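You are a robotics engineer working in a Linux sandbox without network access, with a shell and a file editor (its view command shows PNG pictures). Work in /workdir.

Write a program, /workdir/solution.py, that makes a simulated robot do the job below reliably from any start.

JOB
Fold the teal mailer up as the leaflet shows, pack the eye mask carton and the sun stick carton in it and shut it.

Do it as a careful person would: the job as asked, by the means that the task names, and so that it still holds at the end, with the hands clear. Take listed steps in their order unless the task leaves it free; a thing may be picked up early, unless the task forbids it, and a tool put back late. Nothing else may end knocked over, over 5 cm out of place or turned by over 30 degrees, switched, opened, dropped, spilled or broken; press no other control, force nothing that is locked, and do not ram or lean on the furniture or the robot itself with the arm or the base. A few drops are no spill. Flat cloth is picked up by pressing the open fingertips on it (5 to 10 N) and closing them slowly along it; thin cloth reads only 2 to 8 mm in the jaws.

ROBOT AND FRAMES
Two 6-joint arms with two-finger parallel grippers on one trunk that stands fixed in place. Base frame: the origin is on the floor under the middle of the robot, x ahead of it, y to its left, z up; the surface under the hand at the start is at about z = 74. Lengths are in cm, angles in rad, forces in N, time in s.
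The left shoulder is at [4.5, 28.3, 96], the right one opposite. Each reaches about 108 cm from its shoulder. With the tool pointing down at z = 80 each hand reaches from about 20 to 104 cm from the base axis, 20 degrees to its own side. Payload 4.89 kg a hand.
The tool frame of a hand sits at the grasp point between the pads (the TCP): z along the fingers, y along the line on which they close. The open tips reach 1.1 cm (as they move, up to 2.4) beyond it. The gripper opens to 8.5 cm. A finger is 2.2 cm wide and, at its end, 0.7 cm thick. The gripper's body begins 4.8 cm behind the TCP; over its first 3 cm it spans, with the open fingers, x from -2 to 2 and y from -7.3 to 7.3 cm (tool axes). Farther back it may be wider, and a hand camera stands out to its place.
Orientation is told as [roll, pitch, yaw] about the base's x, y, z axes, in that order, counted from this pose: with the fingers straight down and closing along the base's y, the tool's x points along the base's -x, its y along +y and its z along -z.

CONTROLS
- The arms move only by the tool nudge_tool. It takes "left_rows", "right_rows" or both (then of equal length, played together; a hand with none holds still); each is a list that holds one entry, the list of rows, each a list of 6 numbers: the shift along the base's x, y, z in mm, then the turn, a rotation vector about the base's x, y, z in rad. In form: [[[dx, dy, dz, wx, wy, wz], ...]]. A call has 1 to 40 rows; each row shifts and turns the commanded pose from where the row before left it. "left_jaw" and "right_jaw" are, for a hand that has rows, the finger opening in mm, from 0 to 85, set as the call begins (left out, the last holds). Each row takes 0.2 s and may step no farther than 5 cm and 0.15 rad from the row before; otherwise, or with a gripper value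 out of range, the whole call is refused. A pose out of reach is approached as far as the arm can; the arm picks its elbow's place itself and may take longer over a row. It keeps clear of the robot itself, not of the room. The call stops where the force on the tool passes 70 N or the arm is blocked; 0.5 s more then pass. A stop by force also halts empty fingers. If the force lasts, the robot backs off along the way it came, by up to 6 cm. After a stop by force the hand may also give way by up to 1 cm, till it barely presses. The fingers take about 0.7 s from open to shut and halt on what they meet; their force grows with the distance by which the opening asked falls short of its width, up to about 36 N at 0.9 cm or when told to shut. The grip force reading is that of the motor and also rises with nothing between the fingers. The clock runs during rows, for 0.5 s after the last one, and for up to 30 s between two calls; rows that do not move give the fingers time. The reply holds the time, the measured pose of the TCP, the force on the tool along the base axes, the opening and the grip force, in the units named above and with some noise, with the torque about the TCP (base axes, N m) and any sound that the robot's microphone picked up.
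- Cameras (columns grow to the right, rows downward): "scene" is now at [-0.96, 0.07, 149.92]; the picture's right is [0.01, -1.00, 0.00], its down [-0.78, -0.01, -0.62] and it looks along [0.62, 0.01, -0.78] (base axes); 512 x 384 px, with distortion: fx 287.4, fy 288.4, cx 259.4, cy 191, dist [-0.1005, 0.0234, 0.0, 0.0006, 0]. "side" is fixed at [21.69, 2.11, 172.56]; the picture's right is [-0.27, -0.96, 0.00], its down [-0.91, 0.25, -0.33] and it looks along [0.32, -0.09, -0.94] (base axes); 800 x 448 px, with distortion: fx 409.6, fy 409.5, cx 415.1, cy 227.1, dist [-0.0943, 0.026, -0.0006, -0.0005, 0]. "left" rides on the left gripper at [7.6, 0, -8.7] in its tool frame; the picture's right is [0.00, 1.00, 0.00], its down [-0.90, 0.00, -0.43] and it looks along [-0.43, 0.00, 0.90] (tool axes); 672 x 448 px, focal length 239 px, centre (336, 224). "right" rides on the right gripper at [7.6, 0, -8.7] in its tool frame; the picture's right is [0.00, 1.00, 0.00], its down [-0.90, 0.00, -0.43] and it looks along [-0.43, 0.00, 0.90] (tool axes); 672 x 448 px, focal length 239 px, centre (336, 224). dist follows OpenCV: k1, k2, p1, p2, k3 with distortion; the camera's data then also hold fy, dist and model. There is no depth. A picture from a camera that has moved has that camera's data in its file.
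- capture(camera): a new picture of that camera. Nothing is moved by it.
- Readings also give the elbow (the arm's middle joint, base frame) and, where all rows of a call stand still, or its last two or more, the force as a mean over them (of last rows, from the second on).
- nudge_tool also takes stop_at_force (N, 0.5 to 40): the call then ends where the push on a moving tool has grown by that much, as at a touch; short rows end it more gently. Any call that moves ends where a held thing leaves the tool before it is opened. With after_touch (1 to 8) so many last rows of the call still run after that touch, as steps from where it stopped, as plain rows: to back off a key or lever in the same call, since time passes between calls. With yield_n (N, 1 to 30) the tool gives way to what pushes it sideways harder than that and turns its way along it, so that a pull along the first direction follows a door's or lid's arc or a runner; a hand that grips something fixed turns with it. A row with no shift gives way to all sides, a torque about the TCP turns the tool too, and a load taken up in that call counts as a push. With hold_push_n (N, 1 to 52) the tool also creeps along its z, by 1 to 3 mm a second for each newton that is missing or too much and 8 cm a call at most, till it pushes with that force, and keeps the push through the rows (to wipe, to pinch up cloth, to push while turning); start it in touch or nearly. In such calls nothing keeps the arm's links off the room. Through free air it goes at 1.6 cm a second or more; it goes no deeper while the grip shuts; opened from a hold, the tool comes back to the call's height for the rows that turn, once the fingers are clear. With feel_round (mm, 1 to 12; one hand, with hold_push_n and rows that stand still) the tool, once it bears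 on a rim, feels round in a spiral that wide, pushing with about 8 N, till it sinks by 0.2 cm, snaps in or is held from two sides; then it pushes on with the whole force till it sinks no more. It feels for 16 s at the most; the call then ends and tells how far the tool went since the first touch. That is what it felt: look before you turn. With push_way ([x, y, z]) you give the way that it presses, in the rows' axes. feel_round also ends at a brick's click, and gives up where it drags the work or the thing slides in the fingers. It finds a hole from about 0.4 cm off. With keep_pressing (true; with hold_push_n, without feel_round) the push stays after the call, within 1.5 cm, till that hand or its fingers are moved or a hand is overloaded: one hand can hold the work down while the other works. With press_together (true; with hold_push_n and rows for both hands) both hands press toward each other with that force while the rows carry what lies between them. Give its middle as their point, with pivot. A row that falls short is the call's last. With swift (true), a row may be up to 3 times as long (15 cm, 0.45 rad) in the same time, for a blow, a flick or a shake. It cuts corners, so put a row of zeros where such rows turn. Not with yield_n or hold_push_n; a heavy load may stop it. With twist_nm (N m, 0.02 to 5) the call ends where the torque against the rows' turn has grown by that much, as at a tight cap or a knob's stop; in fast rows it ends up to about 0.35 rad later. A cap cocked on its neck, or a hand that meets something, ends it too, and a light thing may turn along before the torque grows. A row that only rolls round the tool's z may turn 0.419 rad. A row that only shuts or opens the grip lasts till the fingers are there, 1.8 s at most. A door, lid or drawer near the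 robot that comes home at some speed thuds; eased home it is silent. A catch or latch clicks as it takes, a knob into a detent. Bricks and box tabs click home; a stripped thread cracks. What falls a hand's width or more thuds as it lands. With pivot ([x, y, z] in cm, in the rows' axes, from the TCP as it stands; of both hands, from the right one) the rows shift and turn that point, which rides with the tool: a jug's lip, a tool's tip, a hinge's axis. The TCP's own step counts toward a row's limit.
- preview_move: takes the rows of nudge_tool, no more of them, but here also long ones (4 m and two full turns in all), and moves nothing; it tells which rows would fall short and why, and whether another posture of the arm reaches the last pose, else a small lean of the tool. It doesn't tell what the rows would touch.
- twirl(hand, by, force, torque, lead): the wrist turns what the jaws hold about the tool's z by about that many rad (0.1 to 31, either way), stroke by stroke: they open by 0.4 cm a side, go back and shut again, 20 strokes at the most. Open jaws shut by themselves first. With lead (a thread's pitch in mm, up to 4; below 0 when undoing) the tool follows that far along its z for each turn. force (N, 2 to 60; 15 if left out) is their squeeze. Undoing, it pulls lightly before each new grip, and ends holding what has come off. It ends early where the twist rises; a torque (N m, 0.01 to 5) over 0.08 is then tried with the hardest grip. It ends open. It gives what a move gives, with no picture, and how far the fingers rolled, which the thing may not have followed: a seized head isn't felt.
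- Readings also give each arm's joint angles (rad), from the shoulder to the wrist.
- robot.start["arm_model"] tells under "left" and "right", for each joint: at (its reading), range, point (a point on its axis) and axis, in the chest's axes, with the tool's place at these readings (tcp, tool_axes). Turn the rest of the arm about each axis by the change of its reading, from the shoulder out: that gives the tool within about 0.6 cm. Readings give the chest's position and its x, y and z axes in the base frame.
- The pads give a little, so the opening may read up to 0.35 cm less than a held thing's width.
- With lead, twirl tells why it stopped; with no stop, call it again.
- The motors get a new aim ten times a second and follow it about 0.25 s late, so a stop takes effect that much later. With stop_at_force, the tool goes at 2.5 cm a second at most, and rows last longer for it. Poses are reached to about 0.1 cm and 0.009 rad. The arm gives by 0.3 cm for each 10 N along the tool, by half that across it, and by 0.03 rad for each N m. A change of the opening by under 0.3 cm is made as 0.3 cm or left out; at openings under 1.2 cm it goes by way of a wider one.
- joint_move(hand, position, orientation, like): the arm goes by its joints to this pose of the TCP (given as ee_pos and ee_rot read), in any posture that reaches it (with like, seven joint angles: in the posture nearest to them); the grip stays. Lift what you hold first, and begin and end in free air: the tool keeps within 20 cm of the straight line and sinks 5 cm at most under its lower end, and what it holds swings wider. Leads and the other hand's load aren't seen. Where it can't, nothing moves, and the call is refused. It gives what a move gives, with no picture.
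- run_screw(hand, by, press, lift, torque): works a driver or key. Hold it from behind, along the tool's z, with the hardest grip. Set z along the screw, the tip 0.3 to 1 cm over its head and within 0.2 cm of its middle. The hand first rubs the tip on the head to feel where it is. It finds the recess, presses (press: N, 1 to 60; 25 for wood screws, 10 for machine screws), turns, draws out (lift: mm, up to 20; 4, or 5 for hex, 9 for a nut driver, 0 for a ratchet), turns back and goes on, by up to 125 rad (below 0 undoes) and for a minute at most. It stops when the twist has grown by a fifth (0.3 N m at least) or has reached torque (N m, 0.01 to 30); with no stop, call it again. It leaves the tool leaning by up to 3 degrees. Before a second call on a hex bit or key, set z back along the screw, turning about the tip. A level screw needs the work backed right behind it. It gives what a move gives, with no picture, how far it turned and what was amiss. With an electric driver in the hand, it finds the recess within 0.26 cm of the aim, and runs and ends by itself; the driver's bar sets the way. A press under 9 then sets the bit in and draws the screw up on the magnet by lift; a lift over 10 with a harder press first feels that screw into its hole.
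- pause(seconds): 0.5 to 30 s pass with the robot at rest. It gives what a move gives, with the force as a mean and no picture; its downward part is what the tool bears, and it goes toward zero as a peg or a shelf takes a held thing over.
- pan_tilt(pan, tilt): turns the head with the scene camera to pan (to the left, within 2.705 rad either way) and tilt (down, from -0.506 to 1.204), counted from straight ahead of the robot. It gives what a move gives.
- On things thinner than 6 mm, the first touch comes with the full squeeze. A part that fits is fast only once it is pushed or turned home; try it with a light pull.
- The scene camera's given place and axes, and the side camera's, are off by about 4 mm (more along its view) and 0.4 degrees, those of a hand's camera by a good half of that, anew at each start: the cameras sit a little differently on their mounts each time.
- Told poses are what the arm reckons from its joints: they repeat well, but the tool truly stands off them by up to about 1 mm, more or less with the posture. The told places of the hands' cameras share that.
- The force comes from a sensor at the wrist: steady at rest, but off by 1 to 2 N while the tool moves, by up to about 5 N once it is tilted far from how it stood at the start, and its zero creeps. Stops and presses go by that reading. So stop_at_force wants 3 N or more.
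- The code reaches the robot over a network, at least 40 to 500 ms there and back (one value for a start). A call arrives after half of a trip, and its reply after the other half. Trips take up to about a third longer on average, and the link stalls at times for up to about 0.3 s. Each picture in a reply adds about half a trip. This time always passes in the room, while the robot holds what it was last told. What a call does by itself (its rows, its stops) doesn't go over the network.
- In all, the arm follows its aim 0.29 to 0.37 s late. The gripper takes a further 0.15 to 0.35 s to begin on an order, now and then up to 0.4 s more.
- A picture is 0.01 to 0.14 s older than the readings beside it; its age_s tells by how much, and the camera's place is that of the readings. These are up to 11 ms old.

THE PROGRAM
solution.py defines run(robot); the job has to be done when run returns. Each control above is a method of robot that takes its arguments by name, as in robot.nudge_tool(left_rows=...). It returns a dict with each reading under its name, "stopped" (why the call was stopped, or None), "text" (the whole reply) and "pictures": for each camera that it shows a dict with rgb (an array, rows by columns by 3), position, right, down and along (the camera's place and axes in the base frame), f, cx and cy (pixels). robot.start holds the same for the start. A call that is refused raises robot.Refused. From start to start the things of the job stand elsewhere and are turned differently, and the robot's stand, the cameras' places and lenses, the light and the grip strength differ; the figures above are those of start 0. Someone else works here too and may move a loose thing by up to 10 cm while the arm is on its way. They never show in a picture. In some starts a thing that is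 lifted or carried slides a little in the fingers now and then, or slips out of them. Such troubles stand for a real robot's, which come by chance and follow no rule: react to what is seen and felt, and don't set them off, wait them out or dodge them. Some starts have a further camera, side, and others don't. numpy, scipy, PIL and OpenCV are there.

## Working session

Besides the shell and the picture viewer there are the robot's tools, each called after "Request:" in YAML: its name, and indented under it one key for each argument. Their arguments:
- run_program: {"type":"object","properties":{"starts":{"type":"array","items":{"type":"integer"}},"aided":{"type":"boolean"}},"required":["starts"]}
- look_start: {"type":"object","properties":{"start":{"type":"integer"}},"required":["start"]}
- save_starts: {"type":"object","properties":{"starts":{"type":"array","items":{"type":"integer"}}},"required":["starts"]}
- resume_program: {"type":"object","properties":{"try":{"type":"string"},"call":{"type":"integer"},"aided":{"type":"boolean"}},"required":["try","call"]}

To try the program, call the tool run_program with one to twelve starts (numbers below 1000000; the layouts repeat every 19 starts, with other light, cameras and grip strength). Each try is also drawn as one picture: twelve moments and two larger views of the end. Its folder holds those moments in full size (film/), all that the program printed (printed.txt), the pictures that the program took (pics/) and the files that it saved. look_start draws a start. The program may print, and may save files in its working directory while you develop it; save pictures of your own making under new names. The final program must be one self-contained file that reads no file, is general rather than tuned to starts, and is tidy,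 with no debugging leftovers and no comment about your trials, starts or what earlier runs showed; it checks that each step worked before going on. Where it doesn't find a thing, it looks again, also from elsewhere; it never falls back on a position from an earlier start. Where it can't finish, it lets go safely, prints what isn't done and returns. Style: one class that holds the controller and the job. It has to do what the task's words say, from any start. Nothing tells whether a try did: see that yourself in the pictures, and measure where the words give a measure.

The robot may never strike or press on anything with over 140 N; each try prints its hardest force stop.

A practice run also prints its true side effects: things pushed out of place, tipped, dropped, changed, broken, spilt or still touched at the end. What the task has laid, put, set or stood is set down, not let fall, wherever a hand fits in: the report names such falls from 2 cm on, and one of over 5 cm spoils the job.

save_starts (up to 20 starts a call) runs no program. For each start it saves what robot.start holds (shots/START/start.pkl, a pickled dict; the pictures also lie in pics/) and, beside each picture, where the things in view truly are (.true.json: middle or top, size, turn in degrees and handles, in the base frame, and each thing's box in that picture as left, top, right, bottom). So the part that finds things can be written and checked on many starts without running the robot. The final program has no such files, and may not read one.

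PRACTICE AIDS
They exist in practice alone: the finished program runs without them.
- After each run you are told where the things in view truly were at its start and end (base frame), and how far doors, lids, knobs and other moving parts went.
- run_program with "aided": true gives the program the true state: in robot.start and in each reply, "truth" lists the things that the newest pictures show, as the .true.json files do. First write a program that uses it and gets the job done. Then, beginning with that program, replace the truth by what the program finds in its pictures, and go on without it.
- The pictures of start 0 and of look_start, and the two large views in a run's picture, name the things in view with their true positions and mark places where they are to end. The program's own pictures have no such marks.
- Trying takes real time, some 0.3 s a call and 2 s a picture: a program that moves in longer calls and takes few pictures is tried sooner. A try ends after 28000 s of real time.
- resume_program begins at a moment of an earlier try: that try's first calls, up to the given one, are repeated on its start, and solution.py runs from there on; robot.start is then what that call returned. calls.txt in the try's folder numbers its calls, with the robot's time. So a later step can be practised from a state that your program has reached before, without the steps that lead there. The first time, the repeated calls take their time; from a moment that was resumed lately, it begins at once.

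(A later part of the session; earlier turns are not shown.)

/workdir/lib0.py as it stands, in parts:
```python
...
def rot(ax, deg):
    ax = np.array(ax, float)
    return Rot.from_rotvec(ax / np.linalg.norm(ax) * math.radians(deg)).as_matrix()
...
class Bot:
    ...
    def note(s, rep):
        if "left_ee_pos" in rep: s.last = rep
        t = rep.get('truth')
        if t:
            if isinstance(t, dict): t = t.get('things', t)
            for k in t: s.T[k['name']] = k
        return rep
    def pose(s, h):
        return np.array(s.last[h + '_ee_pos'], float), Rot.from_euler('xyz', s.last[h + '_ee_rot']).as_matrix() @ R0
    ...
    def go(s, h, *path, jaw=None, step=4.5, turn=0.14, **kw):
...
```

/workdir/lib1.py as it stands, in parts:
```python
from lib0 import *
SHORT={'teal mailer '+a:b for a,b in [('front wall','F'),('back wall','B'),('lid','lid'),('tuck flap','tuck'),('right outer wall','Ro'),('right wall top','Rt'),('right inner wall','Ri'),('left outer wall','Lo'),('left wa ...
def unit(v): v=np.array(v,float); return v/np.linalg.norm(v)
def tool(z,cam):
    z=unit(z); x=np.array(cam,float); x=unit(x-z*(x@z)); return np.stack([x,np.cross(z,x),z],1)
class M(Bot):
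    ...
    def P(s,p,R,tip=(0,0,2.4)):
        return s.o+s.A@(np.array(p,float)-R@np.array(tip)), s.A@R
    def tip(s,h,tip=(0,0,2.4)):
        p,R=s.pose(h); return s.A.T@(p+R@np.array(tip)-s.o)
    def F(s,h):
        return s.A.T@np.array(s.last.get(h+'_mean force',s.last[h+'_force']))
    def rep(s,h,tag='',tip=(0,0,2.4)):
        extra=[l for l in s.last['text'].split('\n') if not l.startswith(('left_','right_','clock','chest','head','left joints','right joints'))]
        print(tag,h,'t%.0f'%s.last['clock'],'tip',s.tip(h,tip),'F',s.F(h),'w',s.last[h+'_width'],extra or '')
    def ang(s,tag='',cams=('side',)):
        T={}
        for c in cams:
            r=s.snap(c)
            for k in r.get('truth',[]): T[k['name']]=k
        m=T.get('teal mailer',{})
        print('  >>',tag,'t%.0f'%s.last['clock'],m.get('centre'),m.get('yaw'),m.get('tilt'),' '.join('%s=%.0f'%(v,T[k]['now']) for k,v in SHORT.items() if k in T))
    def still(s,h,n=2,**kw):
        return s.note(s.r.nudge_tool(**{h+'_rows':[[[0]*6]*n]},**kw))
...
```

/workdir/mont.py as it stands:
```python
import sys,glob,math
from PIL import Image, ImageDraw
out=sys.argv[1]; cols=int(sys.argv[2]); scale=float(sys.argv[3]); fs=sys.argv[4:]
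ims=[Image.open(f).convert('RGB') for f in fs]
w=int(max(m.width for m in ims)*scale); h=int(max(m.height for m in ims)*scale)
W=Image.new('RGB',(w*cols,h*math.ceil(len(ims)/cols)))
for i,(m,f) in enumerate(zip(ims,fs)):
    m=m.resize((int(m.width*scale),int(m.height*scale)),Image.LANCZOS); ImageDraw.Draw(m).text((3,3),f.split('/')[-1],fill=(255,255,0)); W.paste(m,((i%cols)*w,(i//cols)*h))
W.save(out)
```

```bash
cd /workdir
cat > solution.py <<'E'
import sys; sys.path.insert(0,'/workdir')
from lib1 import *
def run(robot):
    t0=time.time()
    b=M(robot); b.o=np.array([59.4,.8,74]); b.A=rot(Z,-94.4)
    RV=tool(-Z,-Y); TO=(0,0,1.1); TC=(0,0,2.4)
    def look(tag):
        b.ang(tag,('left',)); m=b.T['teal mailer']; b.o=np.array([*m['centre'][:2],74.]); b.A=rot(Z,m['yaw'])
    def drag(R,T,z,d,turn=0,jaw=85,step=1):
        b.go('left',b.P([0,2,2.5],R,T),jaw=jaw); b.go('left',b.P([0,2,.6],R,T),b.P([0,2,z],R,T),b.P([0,2,z],R,T)); b.rep('left','press',T)
        b.go('left',b.P([d,2,z],rot(Z,turn)@R,T),step=step,turn=.05); b.rep('left','drag',T)
        b.go('left',b.P([d,2,2.5],rot(Z,turn)@R,T)); look(d)
    drag(RV,TO,.15,-4)
    drag(RV,TO,-.5,4)
    drag(RV,TO,0,0,turn=20)
    drag(tool([0,.5,-1],Z-Y*5),TC,.5,-4,jaw=0)
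    print(time.time()-t0)
    RL=tool([.6,0,-1],-Y)
    b.go('left',b.P([3,0,2],RL),b.P([3,0,.8],RL),b.P([3,0,-.2],RL)); b.rep('left','held')
    RR=tool(-Z,-Y)
    def arc(a,r=12.43+.75-.25): a=math.radians(a); return [9.32+12.43*math.cos(a)+.5,2.5,12.43*math.sin(a)]
    b.go('right',b.P([23.3,2.5,8],RR),b.P([23.3,2.5,1],RR),b.P([23.3,2.5,-.02],RR),jaw=0);b.rep('right','down')
    b.go('right',*[b.P(arc(0),RR)]*2); b.rep('right','push')
    for a in (2,5,10,15):
        b.go('right',*[b.P(arc(a),RR)]*2); b.rep('right',a)
    b.ang('lift',('right',))
    print(time.time()-t0)
E
```

```text
(no output)
```

Request:
run_program:
  starts: [14]
  aided: true

```text
start 14: the program ran to its end; ended at 38 s after 28 calls; force stops 0; side effects: gift is still touched; picture: runs/013_start14/film.png
truly, at the start (base frame, cm): teal mailer middle [59.4, 0.8, 74.1], turned -94.0 degrees; eye mask carton middle [55.9, 38.1, 74.9], turned 100.0 degrees; teal mailer inside top [59.8, 0.7, 74.3], turned -94.0 degrees; sun stick carton middle [51.2, -26.7, 74.9], turned -87.0 degrees; pink rugby ball middle [77.5, 42.0, 79.6], turned 93.0 degrees; teal mailer right inner wall middle [57.9, -18.0, 74.1], turned to -0.0 degrees (shut 90.0, open 0.0); teal mailer right wall top middle [58.2, -14.8, 74.1], turned to -0.0 degrees (shut 90.0, open 0.0); teal mailer right outer wall middle [58.4, -11.5, 74.1], turned to -0.0 degrees (shut 90.0, open 0.0); teal mailer right back ear middle [66.2, -10.9, 74.1], turned to 0.0 degrees (shut 90.0, open 0.0); teal mailer left inner wall middle [60.8, 19.5, 74.1], turned to -0.0 degrees (shut 90.0, open 0.0); teal mailer right front ear middle [50.8, -9.7, 74.1], turned to -0.0 degrees (shut 90.0, open 0.0); teal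 mailer right lid wing middle [74.1, -10.7, 74.1], turned to 0.0 degrees (shut 90.0, open 0.0); teal mailer left wall top middle [60.5, 16.3, 74.1], turned to -0.0 degrees (shut 90.0, open 0.0); teal mailer left back ear middle [67.9, 11.3, 74.1], turned to 0.0 degrees (shut 90.0, open 0.0); teal mailer left outer wall middle [60.3, 13.0, 74.1], turned to -0.0 degrees (shut 90.0, open 0.0); teal mailer left lid wing middle [75.6, 9.9, 74.1], turned to 0.0 degrees (shut 90.0, open 0.0)
truly, at the end (base frame, cm): teal mailer middle [60.1, 2.6, 74.1], turned -95.0 degrees; eye mask carton middle [55.9, 38.1, 74.9], turned 100.0 degrees; teal mailer inside top [60.5, 2.6, 74.3], turned -95.0 degrees; sun stick carton middle [51.2, -26.7, 74.9], turned -87.0 degrees; teal mailer right inner wall middle [58.6, -16.1, 74.2], turned to 0.0 degrees (shut 90.0, open 0.0); teal mailer back wall middle [67.9, 2.0, 74.1], turned to 0.0 degrees (shut 90.0, open 0.0); teal mailer front wall middle [52.3, 3.2, 74.2], turned to 0.2 degrees (shut 90.0, open 0.0); teal mailer right wall top middle [58.8, -12.9, 74.2], turned to -0.0 degrees (shut 90.0, open 0.0); teal mailer right outer wall middle [59.1, -9.7, 74.1], turned to 0.0 degrees (shut 90.0, open 0.0); teal mailer right back ear middle [66.9, -9.1, 74.2], turned to 0.3 degrees (shut 90.0, open 0.0); teal mailer right front ear middle [51.5, -7.9, 74.2], turned to 0.2 degrees (shut 90.0, open 0.0); teal mailer left outer wall middle [61.0, 14.9, 74.2], turned to 0.0 degrees (shut 90.0, open 0.0); teal mailer left back ear middle [68.6, 13.1, 74.2], turned to 0.1 degrees (shut 90.0, open 0.0); teal mailer left front ear middle [53.3, 14.3, 74.2], turned to 0.0 degrees (shut 90.0, open 0.0); teal mailer lid middle [75.6, 1.4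, 74.2], turned to -0.0 degrees (shut 90.0, open 0.0); teal mailer left wall top middle [61.3, 18.1, 74.2], turned to 0.0 degrees (shut 90.0, open 0.0)
truly, parts that move: teal mailer right inner wall turns from 90 (shut) to 0 (open) degrees: -0 at the start, -0 to -0 on the way, 0 at the end; teal mailer right wall top turns from 90 (shut) to 0 (open) degrees: -0 at the start, -0 to -0 on the way, -0 at the end; teal mailer right outer wall turns from 90 (shut) to 0 (open) degrees: -0 at the start, -0 to 0.1 on the way, 0 at the end; teal mailer right back ear turns from 90 (shut) to 0 (open) degrees: 0 at the start, 0 to 0.3 on the way, 0.3 at the end; teal mailer left inner wall turns from 90 (shut) to 0 (open) degrees: -0 at the start, -0 to -0 on the way, -0 at the end; teal mailer right front ear turns from 90 (shut) to 0 (open) degrees: -0 at the start, -0 to 0.2 on the way, 0.2 at the end; teal mailer right lid wing turns from 90 (shut) to 0 (open) degrees: 0 at the start, 0 to 0.1 on the way, 0.1 at the end; teal mailer left wall top turns from 90 (shut) to 0 (open) degrees: -0 at the start, -0 to -0 on the way, 0 at the end
press left t4 tip [0.05 2.04 0.28] F [-0.56 -0.54  5.2 ] w 8.51 
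drag left t6 tip [-3.87  2.03  0.25] F [ 1.86 -0.66  5.1 ] w 8.57 
  >> -4 t7 [59.6, 2.8, 74.2] -95.0 0 F=0 B=0 lid=-0 Ro=-0 Lo=0 Lt=-0 Li=-0 RFe=0 LFe=0 RBe=0 LBe=0 Lw=0
press left t10 tip [0.05 2.03 0.26] F [-1.59 -5.96 19.5 ] w 8.57 
drag left t12 tip [3.9  2.17 0.17] F [-6.7  -1.39 16.  ] w 8.68 
stopped stopped in row 1 (left hand): the held thing left the tool; the commanded pose is now the measured one
  >> 4 t13 [59.6, 0.4, 74.2] -94.0 0 F=0 B=0 lid=-0 Ro=0 Rt=-0 Ri=-0 Lo=0 RFe=0 LFe=0 RBe=0 LBe=0 Rw=0
press left t16 tip [-0.04  2.01  0.28] F [-0.63 -2.45  7.5 ] w 8.57 
drag left t18 tip [0.05 2.05 0.3 ] F [1.   0.07 7.  ] w 8.57 
  >> 0 t19 [59.6, 0.4, 74.2] -94.0 0 F=0 B=0 lid=-0 Ro=0 Rt=-0 Lo=0 Lt=0 RFe=0 LFe=0 RBe=0 LBe=0 Rw=0
press left t23 tip [0.03 2.03 0.79] F [0.84 0.96 8.1 ] w 0.0 
drag left t25 tip [-3.86  2.08  0.82] F [4.46 0.71 6.8 ] w 0.0 
  >> -4 t26 [60.1, 2.6, 74.2] -95.0 0 F=0 B=0 lid=-0 Ro=0 Lo=0 Lt=0 Li=-0 RFe=0 LFe=0 RBe=0 LBe=0 Lw=0
59.767478227615356
held left t29 tip [3.02 0.11 0.38] F [-1.42  0.18 13.6 ] w 0.0 
down right t31 tip [23.29  2.42  0.06] F [-0.12  0.19  0.6 ] w 0.0 
push right t33 tip [22.26  2.43  0.1 ] F [ 0.8   0.07 -0.1 ] w 0.0 
2 right t34 tip [22.27  2.47  0.48] F [ 0.1   0.01 -0.1 ] w 0.0 
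5 right t35 tip [22.25  2.44  1.1 ] F [-0.32  0.17 -0.6 ] w 0.0 
10 right t36 tip [22.05  2.41  2.18] F [-0.1  -0.01 -0.2 ] w 0.0 
15 right t38 tip [21.84  2.46  3.26] F [-0.12  0.19 -0.3 ] w 0.0 
  >> lift t38 [60.1, 2.6, 74.1] -95.0 0 F=0 B=0 lid=-0 Ro=0 Rt=-0 Ri=0 Lo=0 Lt=0 RFe=0 LFe=0 RBe=0 LBe=0
90.76642680168152
```

```bash
cd /workdir; sed -n '20,24p' runs/013_start14/calls.txt; cat > solution.py <<'E'
import sys; sys.path.insert(0,'/workdir')
from lib1 import *
def run(robot):
    t0=time.time()
    b=M(robot); b.o=np.array([60.1,2.6,74]); b.A=rot(Z,-95)
    RL=tool([.6,0,-1],-Y)
    b.go('left',b.P([3,0,-.6],RL)); b.rep('left','held')
    def lift(RR,hinge,u,L,start,N):
        u=np.array(u,float)
        b.go('right',b.P(start+Z*6,RR),b.P(start+Z*.8,RR),b.P(start-Z*.05,RR));b.rep('right','down')
        way=list(map(float,-b.A@u))
        b.still('right',8,hold_push_n=N,push_way=way); b.rep('right','push')
        a0=0
        for a in (2,5,10,15,20):
            d=b.A@(u*L*(math.cos(math.radians(a))-math.cos(math.radians(a0)))+Z*L*(math.sin(math.radians(a))-math.sin(math.radians(a0))))*5
            b.note(robot.nudge_tool(right_rows=[[[*map(float,d),0,0,0]]*2],hold_push_n=N,push_way=way)); b.rep('right',a); a0=a
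            if b.F('right')@u<1 and a>4: break
        b.ang('lift',('right',)); b.cmd['right']=b.pose('right')
        p=b.tip('right'); b.go('right',b.P(p+u*3,RR),b.P(p+u*3+Z*8,RR)); b.ang('free',('right',))
    b.go('right',b.P([23.3,2.5,4],tool(-Z,-Y)))
    lift(tool(-Z,X),9.32,X,12.4,np.array([23.3,2.5,0]),5)
    b.go('right',b.P([23.3,2.5,12],tool(-Z,-Y)),b.P([20,25,12],tool(-Z,-Y)),b.P([3,27.3,8],tool(-Z,-Y)))
    lift(tool(-Z,-Y),4.9,Y,20.7,np.array([3,27.3,0]),5)
    print(time.time()-t0)
E
```

```text
20 26.1 s capture
21 28.8 s nudge_tool
22 31.2 s nudge_tool
23 32.6 s nudge_tool
24 33.9 s nudge_tool
```

Request:
resume_program:
  try: "runs/013_start14"
  call: 22
  aided: true

```text
start 14: the program ran to its end; ended at 60 s after 17 calls; force stops 0; side effects: gift is still touched; picture: runs/014_start14/film.png
truly, at the start (base frame, cm): teal mailer middle [59.4, 0.8, 74.1], turned -94.0 degrees; eye mask carton middle [55.9, 38.1, 74.9], turned 100.0 degrees; teal mailer inside top [59.8, 0.7, 74.3], turned -94.0 degrees; sun stick carton middle [51.2, -26.7, 74.9], turned -87.0 degrees; pink rugby ball middle [77.5, 42.0, 79.6], turned 93.0 degrees; teal mailer right inner wall middle [57.9, -18.0, 74.1], turned to -0.0 degrees (shut 90.0, open 0.0); teal mailer right wall top middle [58.2, -14.8, 74.1], turned to -0.0 degrees (shut 90.0, open 0.0); teal mailer right outer wall middle [58.4, -11.5, 74.1], turned to -0.0 degrees (shut 90.0, open 0.0); teal mailer right back ear middle [66.2, -10.9, 74.1], turned to 0.0 degrees (shut 90.0, open 0.0); teal mailer left inner wall middle [60.8, 19.5, 74.1], turned to -0.0 degrees (shut 90.0, open 0.0); teal mailer right front ear middle [50.8, -9.7, 74.1], turned to -0.0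 degrees (shut 90.0, open 0.0); teal mailer right lid wing middle [74.1, -10.7, 74.1], turned to 0.0 degrees (shut 90.0, open 0.0); teal mailer left wall top middle [60.5, 16.3, 74.1], turned to -0.0 degrees (shut 90.0, open 0.0); teal mailer left back ear middle [67.9, 11.3, 74.1], turned to 0.0 degrees (shut 90.0, open 0.0); teal mailer left outer wall middle [60.3, 13.0, 74.1], turned to -0.0 degrees (shut 90.0, open 0.0); teal mailer left lid wing middle [75.6, 9.9, 74.1], turned to 0.0 degrees (shut 90.0, open 0.0)
truly, at the end (base frame, cm): teal mailer middle [60.1, 2.6, 74.1], turned -95.0 degrees; eye mask carton middle [55.9, 38.1, 74.9], turned 100.0 degrees; teal mailer inside top [60.5, 2.6, 74.3], turned -95.0 degrees; sun stick carton middle [51.2, -26.7, 74.9], turned -87.0 degrees; teal mailer back wall middle [67.9, 2.0, 74.1], turned to 0.0 degrees (shut 90.0, open 0.0); teal mailer front wall middle [52.3, 3.2, 74.2], turned to 0.2 degrees (shut 90.0, open 0.0); teal mailer right outer wall middle [59.1, -9.7, 74.1], turned to 0.0 degrees (shut 90.0, open 0.0); teal mailer right back ear middle [66.9, -9.1, 74.2], turned to 0.3 degrees (shut 90.0, open 0.0); teal mailer right front ear middle [51.5, -7.9, 74.2], turned to 0.2 degrees (shut 90.0, open 0.0); leaflet middle [98.7, 5.4, 87.3], turned -87.0 degrees; teal mailer tuck flap middle [82.9, 0.8, 74.2], turned to -0.0 degrees (shut 90.0, open 0.0); teal mailer right wall top middle [58.8, -12.9, 74.2], turned to -0.0 degrees (shut 90.0, open 0.0); teal mailer left outer wall middle [61.1, 14.9, 74.2], turned to 0.0 degrees (shut 90.0, open 0.0); teal mailer left back ear middle [68.6, 13.1, 74.2], turned to 0.1 degrees (shut 90.0, open 0.0); teal mailer left front ear middle [53.3, 14.3,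 74.2], turned to 0.0 degrees (shut 90.0, open 0.0); teal mailer lid middle [75.6, 1.4, 74.2], turned to -0.0 degrees (shut 90.0, open 0.0)
truly, parts that move: teal mailer right inner wall turns from 90 (shut) to 0 (open) degrees: -0 at the start, -0 to -0 on the way, 0 at the end; teal mailer right wall top turns from 90 (shut) to 0 (open) degrees: -0 at the start, -0 to -0 on the way, -0 at the end; teal mailer right outer wall turns from 90 (shut) to 0 (open) degrees: -0 at the start, -0 to 0.1 on the way, 0 at the end; teal mailer right back ear turns from 90 (shut) to 0 (open) degrees: 0 at the start, 0 to 0.3 on the way, 0.3 at the end; teal mailer left inner wall turns from 90 (shut) to 0 (open) degrees: -0 at the start, -0 to -0 on the way, -0 at the end; teal mailer right front ear turns from 90 (shut) to 0 (open) degrees: -0 at the start, -0 to 0.2 on the way, 0.2 at the end; teal mailer right lid wing turns from 90 (shut) to 0 (open) degrees: 0 at the start, 0 to 0.1 on the way, 0.1 at the end; teal mailer left wall top turns from 90 (shut) to 0 (open) degrees: -0 at the start, -0 to -0 on the way, 0 at the end
held left t32 tip [3.02 0.11 0.33] F [-2.76 -1.75 35.9 ] w 0.0 
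down right t38 tip [23.29  2.48  0.05] F [ 0.07 -0.8   1.9 ] w 0.0 
push right t40 tip [22.83  2.53  0.03] F [ 1.12 -0.06  1.69] w 0.0 
2 right t41 tip [22.63  2.54  0.38] F [-0.22  0.18 -0.2 ] w 0.0 
5 right t43 tip [22.34  2.5   1.09] F [ 0.17  0.32 -0.6 ] w 0.0 
  >> lift t43 [60.1, 2.6, 74.1] -95.0 0 F=0 B=0 lid=-0 Ro=0 Rt=-0 Ri=0 Lo=0 Lt=0 RFe=0 LFe=0 RBe=0 LBe=0
  >> free t45 [60.1, 2.6, 74.1] -95.0 0 F=0 B=0 lid=-0 Ro=0 Rt=-0 Ri=0 Lo=0 Lt=0 RFe=0 LFe=0 RBe=0 LBe=0
down right t53 tip [ 3.05 27.45  0.07] F [ 1.27 -3.    6.  ] w 0.0 
push right t55 tip [ 3.03 27.06  0.05] F [0.12 2.51 4.05] w 0.0 
2 right t57 tip [ 3.06 26.85  0.49] F [ 0.2   0.02 -1.  ] w 0.0 
5 right t58 tip [ 3.03 26.49  1.55] F [-0.26 -0.42 -0.3 ] w 0.0 
  >> lift t58 [60.1, 2.6, 74.1] -95.0 0 F=0 B=0 lid=-0 tuck=-0 Ro=0 Rt=-0 Lo=0 RFe=0 RBe=0 LBe=0 Rw=0
['right hand out of reach, approached as far as the arm can: row 3 (row 3: joint 3 at its end (1 is at the shoulder); short by 1.1 cm and 0.0 rad)']
  >> free t60 [60.1, 2.6, 74.1] -95.0 0 F=0 B=0 lid=-0 tuck=-0 Ro=0 Rt=-0 Lo=0 RFe=0 LFe=0 RBe=0 LBe=0
64.26261305809021
```

```bash
cd /workdir; cat > solution.py <<'E'
import sys; sys.path.insert(0,'/workdir')
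from lib1 import *
def run(robot):
    t0=time.time()
    b=M(robot); b.o=np.array([60.1,2.6,74]); b.A=rot(Z,-95)
    RL=tool([.6,0,-1],-Y)
    b.go('left',b.P([3,0,-.4],RL)); b.rep('left','held')
    def lift(RR,u,L,start,N,angs):
        u=np.array(u,float)
        b.go('right',b.P(start+Z*6,RR),b.P(start+Z*.8,RR),b.P(start+Z*.05,RR));b.rep('right','down')
        f0=b.F('right')@u; p=start+Z*.05-u*.4
        for i in range(6):
            b.go('right',*[b.P(p,RR)]*2); b.rep('right','push')
            f=b.F('right')@u
            if f>N-1: break
            p=p-u*min(.3,(N-f)/18+.02)
        for a in angs:
            d=u*L*(math.cos(math.radians(a))-1)+Z*L*math.sin(math.radians(a))
            b.go('right',b.P(p+d,RR)); b.rep('right',a)
            if b.F('right')@u<.5 and a>4: break
        b.ang('lift',('right',))
        p=b.tip('right'); b.go('right',b.P(p+u*2,RR)); b.ang('free',('right',))
    b.go('right',b.P([23.3,2.5,4],tool(-Z,-Y)))
    lift(tool(-Z,X),X,12.4,np.array([23.2,2.5,0]),5,(1,2,4,7,10,15,20))
    b.go('right',b.P([23.3,2.5,12],tool(-Z,-Y)),b.P([20,25,12],tool(-Z,-Y)),b.P([4,27.1,8],tool(-Z,-Y)))
    lift(tool(-Z,-Y),Y,20.7,np.array([4,27.1,0]),5,(1,2,4,7,10,15))
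    print(time.time()-t0)
E
```

```text
(no output)
```

Request:
resume_program:
  try: "runs/013_start14"
  call: 22
  aided: true

```text
start 14: the program ran to its end; ended at 70 s after 28 calls; force stops 0; side effects: gift is still touched; picture: runs/015_start14/film.png
truly, at the start (base frame, cm): teal mailer middle [59.4, 0.8, 74.1], turned -94.0 degrees; eye mask carton middle [55.9, 38.1, 74.9], turned 100.0 degrees; teal mailer inside top [59.8, 0.7, 74.3], turned -94.0 degrees; sun stick carton middle [51.2, -26.7, 74.9], turned -87.0 degrees; pink rugby ball middle [77.5, 42.0, 79.6], turned 93.0 degrees; teal mailer right inner wall middle [57.9, -18.0, 74.1], turned to -0.0 degrees (shut 90.0, open 0.0); teal mailer right wall top middle [58.2, -14.8, 74.1], turned to -0.0 degrees (shut 90.0, open 0.0); teal mailer right outer wall middle [58.4, -11.5, 74.1], turned to -0.0 degrees (shut 90.0, open 0.0); teal mailer right back ear middle [66.2, -10.9, 74.1], turned to 0.0 degrees (shut 90.0, open 0.0); teal mailer left inner wall middle [60.8, 19.5, 74.1], turned to -0.0 degrees (shut 90.0, open 0.0); teal mailer right front ear middle [50.8, -9.7, 74.1], turned to -0.0 degrees (shut 90.0, open 0.0); teal mailer right lid wing middle [74.1, -10.7, 74.1], turned to 0.0 degrees (shut 90.0, open 0.0); teal mailer left wall top middle [60.5, 16.3, 74.1], turned to -0.0 degrees (shut 90.0, open 0.0); teal mailer left back ear middle [67.9, 11.3, 74.1], turned to 0.0 degrees (shut 90.0, open 0.0); teal mailer left outer wall middle [60.3, 13.0, 74.1], turned to -0.0 degrees (shut 90.0, open 0.0); teal mailer left lid wing middle [75.6, 9.9, 74.1], turned to 0.0 degrees (shut 90.0, open 0.0)
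truly, at the end (base frame, cm): teal mailer middle [60.1, 2.6, 74.1], turned -95.0 degrees; eye mask carton middle [55.9, 38.1, 74.9], turned 100.0 degrees; teal mailer inside top [60.5, 2.6, 74.3], turned -95.0 degrees; sun stick carton middle [51.2, -26.7, 74.9], turned -87.0 degrees; teal mailer back wall middle [67.9, 2.0, 74.2], turned to 0.3 degrees (shut 90.0, open 0.0); teal mailer front wall middle [52.3, 3.2, 74.2], turned to 0.2 degrees (shut 90.0, open 0.0); teal mailer tuck flap middle [82.9, 0.8, 74.4], turned to 0.9 degrees (shut 90.0, open 0.0); teal mailer right outer wall middle [59.1, -9.7, 74.2], turned to 0.3 degrees (shut 90.0, open 0.0); teal mailer right back ear middle [66.9, -9.1, 74.2], turned to 0.3 degrees (shut 90.0, open 0.0); teal mailer right front ear middle [51.5, -7.9, 74.2], turned to 0.2 degrees (shut 90.0, open 0.0); leaflet middle [98.7, 5.4, 87.3], turned -87.0 degrees; teal mailer right wall top middle [58.8, -12.9, 74.2], turned to -0.4 degrees (shut 90.0, open 0.0); teal mailer left outer wall middle [61.1, 14.9, 74.2], turned to 0.0 degrees (shut 90.0, open 0.0); teal mailer lid middle [75.6, 1.4, 74.2], turned to 0.5 degrees (shut 90.0, open 0.0); teal mailer left back ear middle [68.6, 13.1, 74.2], turned to 0.0 degrees (shut 90.0, open 0.0); teal mailer left front ear middle [53.3, 14.3, 74.2], turned to 0.0 degrees (shut 90.0, open 0.0)
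truly, parts that move: teal mailer right inner wall turns from 90 (shut) to 0 (open) degrees: -0 at the start, -0.2 to 7.7 on the way, -0.2 at the end; teal mailer right wall top turns from 90 (shut) to 0 (open) degrees: -0 at the start, -0.4 to 8 on the way, -0.4 at the end; teal mailer right outer wall turns from 90 (shut) to 0 (open) degrees: -0 at the start, -0 to 2.5 on the way, 0.3 at the end; teal mailer right back ear turns from 90 (shut) to 0 (open) degrees: 0 at the start, 0 to 0.3 on the way, 0.3 at the end; teal mailer left inner wall turns from 90 (shut) to 0 (open) degrees: -0 at the start, -0 to -0 on the way, -0 at the end; teal mailer right front ear turns from 90 (shut) to 0 (open) degrees: -0 at the start, -0 to 0.2 on the way, 0.2 at the end; teal mailer right lid wing turns from 90 (shut) to 0 (open) degrees: 0 at the start, 0 to 0.2 on the way, 0.2 at the end; teal mailer left wall top turns from 90 (shut) to 0 (open) degrees: -0 at the start, -0 to -0 on the way, 0 at the end
held left t32 tip [3.02 0.11 0.34] F [-2.54 -0.82 31.2 ] w 0.0 
down right t38 tip [23.17  2.5   0.1 ] F [-0.1  -0.01  0.4 ] w 0.0 
push right t39 tip [22.8   2.5   0.04] F [ 0.58  0.25 -0.1 ] w 0.0 
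push right t40 tip [22.67  2.53  0.09] F [3.19 0.28 0.3 ] w 0.0 
push right t41 tip [22.67  2.54  0.09] F [6.76 0.79 1.8 ] w 0.0 
1 right t42 tip [22.66  2.51  0.25] F [ 5.6   1.39 -0.2 ] w 0.0 
2 right t44 tip [22.65  2.56  0.47] F [ 6.22 -1.06 -0.2 ] w 0.0 
4 right t45 tip [22.61  2.53  0.86] F [ 7.49  1.56 -0.2 ] w 0.0 
7 right t46 tip [22.5   2.55  1.6 ] F [5.63 0.99 0.3 ] w 0.0 
10 right t47 tip [22.36  2.52  2.25] F [ 4.23  0.97 -0.2 ] w 0.0 
15 right t48 tip [21.99  2.54  3.24] F [ 0.41 -0.06 -0.5 ] w 0.0 
  >> lift t48 [60.1, 2.6, 74.1] -95.0 0 F=0 B=0 lid=-0 Ro=0 Rt=-0 Ri=-0 Lo=0 Lt=0 RFe=0 LFe=0 RBe=0 LBe=0
  >> free t50 [60.1, 2.6, 74.1] -95.0 0 F=0 B=0 lid=-0 Ro=0 Rt=-0 Ri=-0 Lo=0 Lt=0 RFe=0 LFe=0 RBe=0 LBe=0
down right t58 tip [ 4.01 27.21  0.1 ] F [-0.26 -0.52  0.2 ] w 0.0 
push right t60 tip [ 3.99 26.69  0.06] F [0.36 0.43 1.3 ] w 0.0 
push right t61 tip [ 4.   26.64  0.07] F [-0.61  4.66  0.7 ] w 0.0 
1 right t62 tip [ 4.   26.63  0.45] F [-0.12  3.7  -0.9 ] w 0.0 
2 right t64 tip [ 3.99 26.61  0.79] F [-0.57  4.27 -0.9 ] w 0.0 
4 right t65 tip [ 3.99 26.56  1.52] F [-1.24  6.12 -0.6 ] w 0.0 
7 right t66 tip [ 3.99 26.47  2.54] F [-0.5   4.57 -0.6 ] w 0.0 
10 right t67 tip [ 4.01 26.28  3.65] F [-1.32  5.91 -1.1 ] w 0.0 
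15 right t68 tip [ 3.95 25.72  5.33] F [-0.25  0.58 -0.5 ] w 0.0 
  >> lift t68 [60.1, 2.6, 74.1] -95.0 0 F=0 B=0 lid=0 tuck=1 Ro=0 Rt=-0 Lo=0 RFe=0 LFe=0 RBe=0 LBe=0 Rw=0
  >> free t70 [60.1, 2.6, 74.1] -95.0 0 F=0 B=0 lid=0 tuck=1 Ro=0 Rt=-0 Lo=0 RFe=0 LFe=0 RBe=0 LBe=0
101.18023085594177
```

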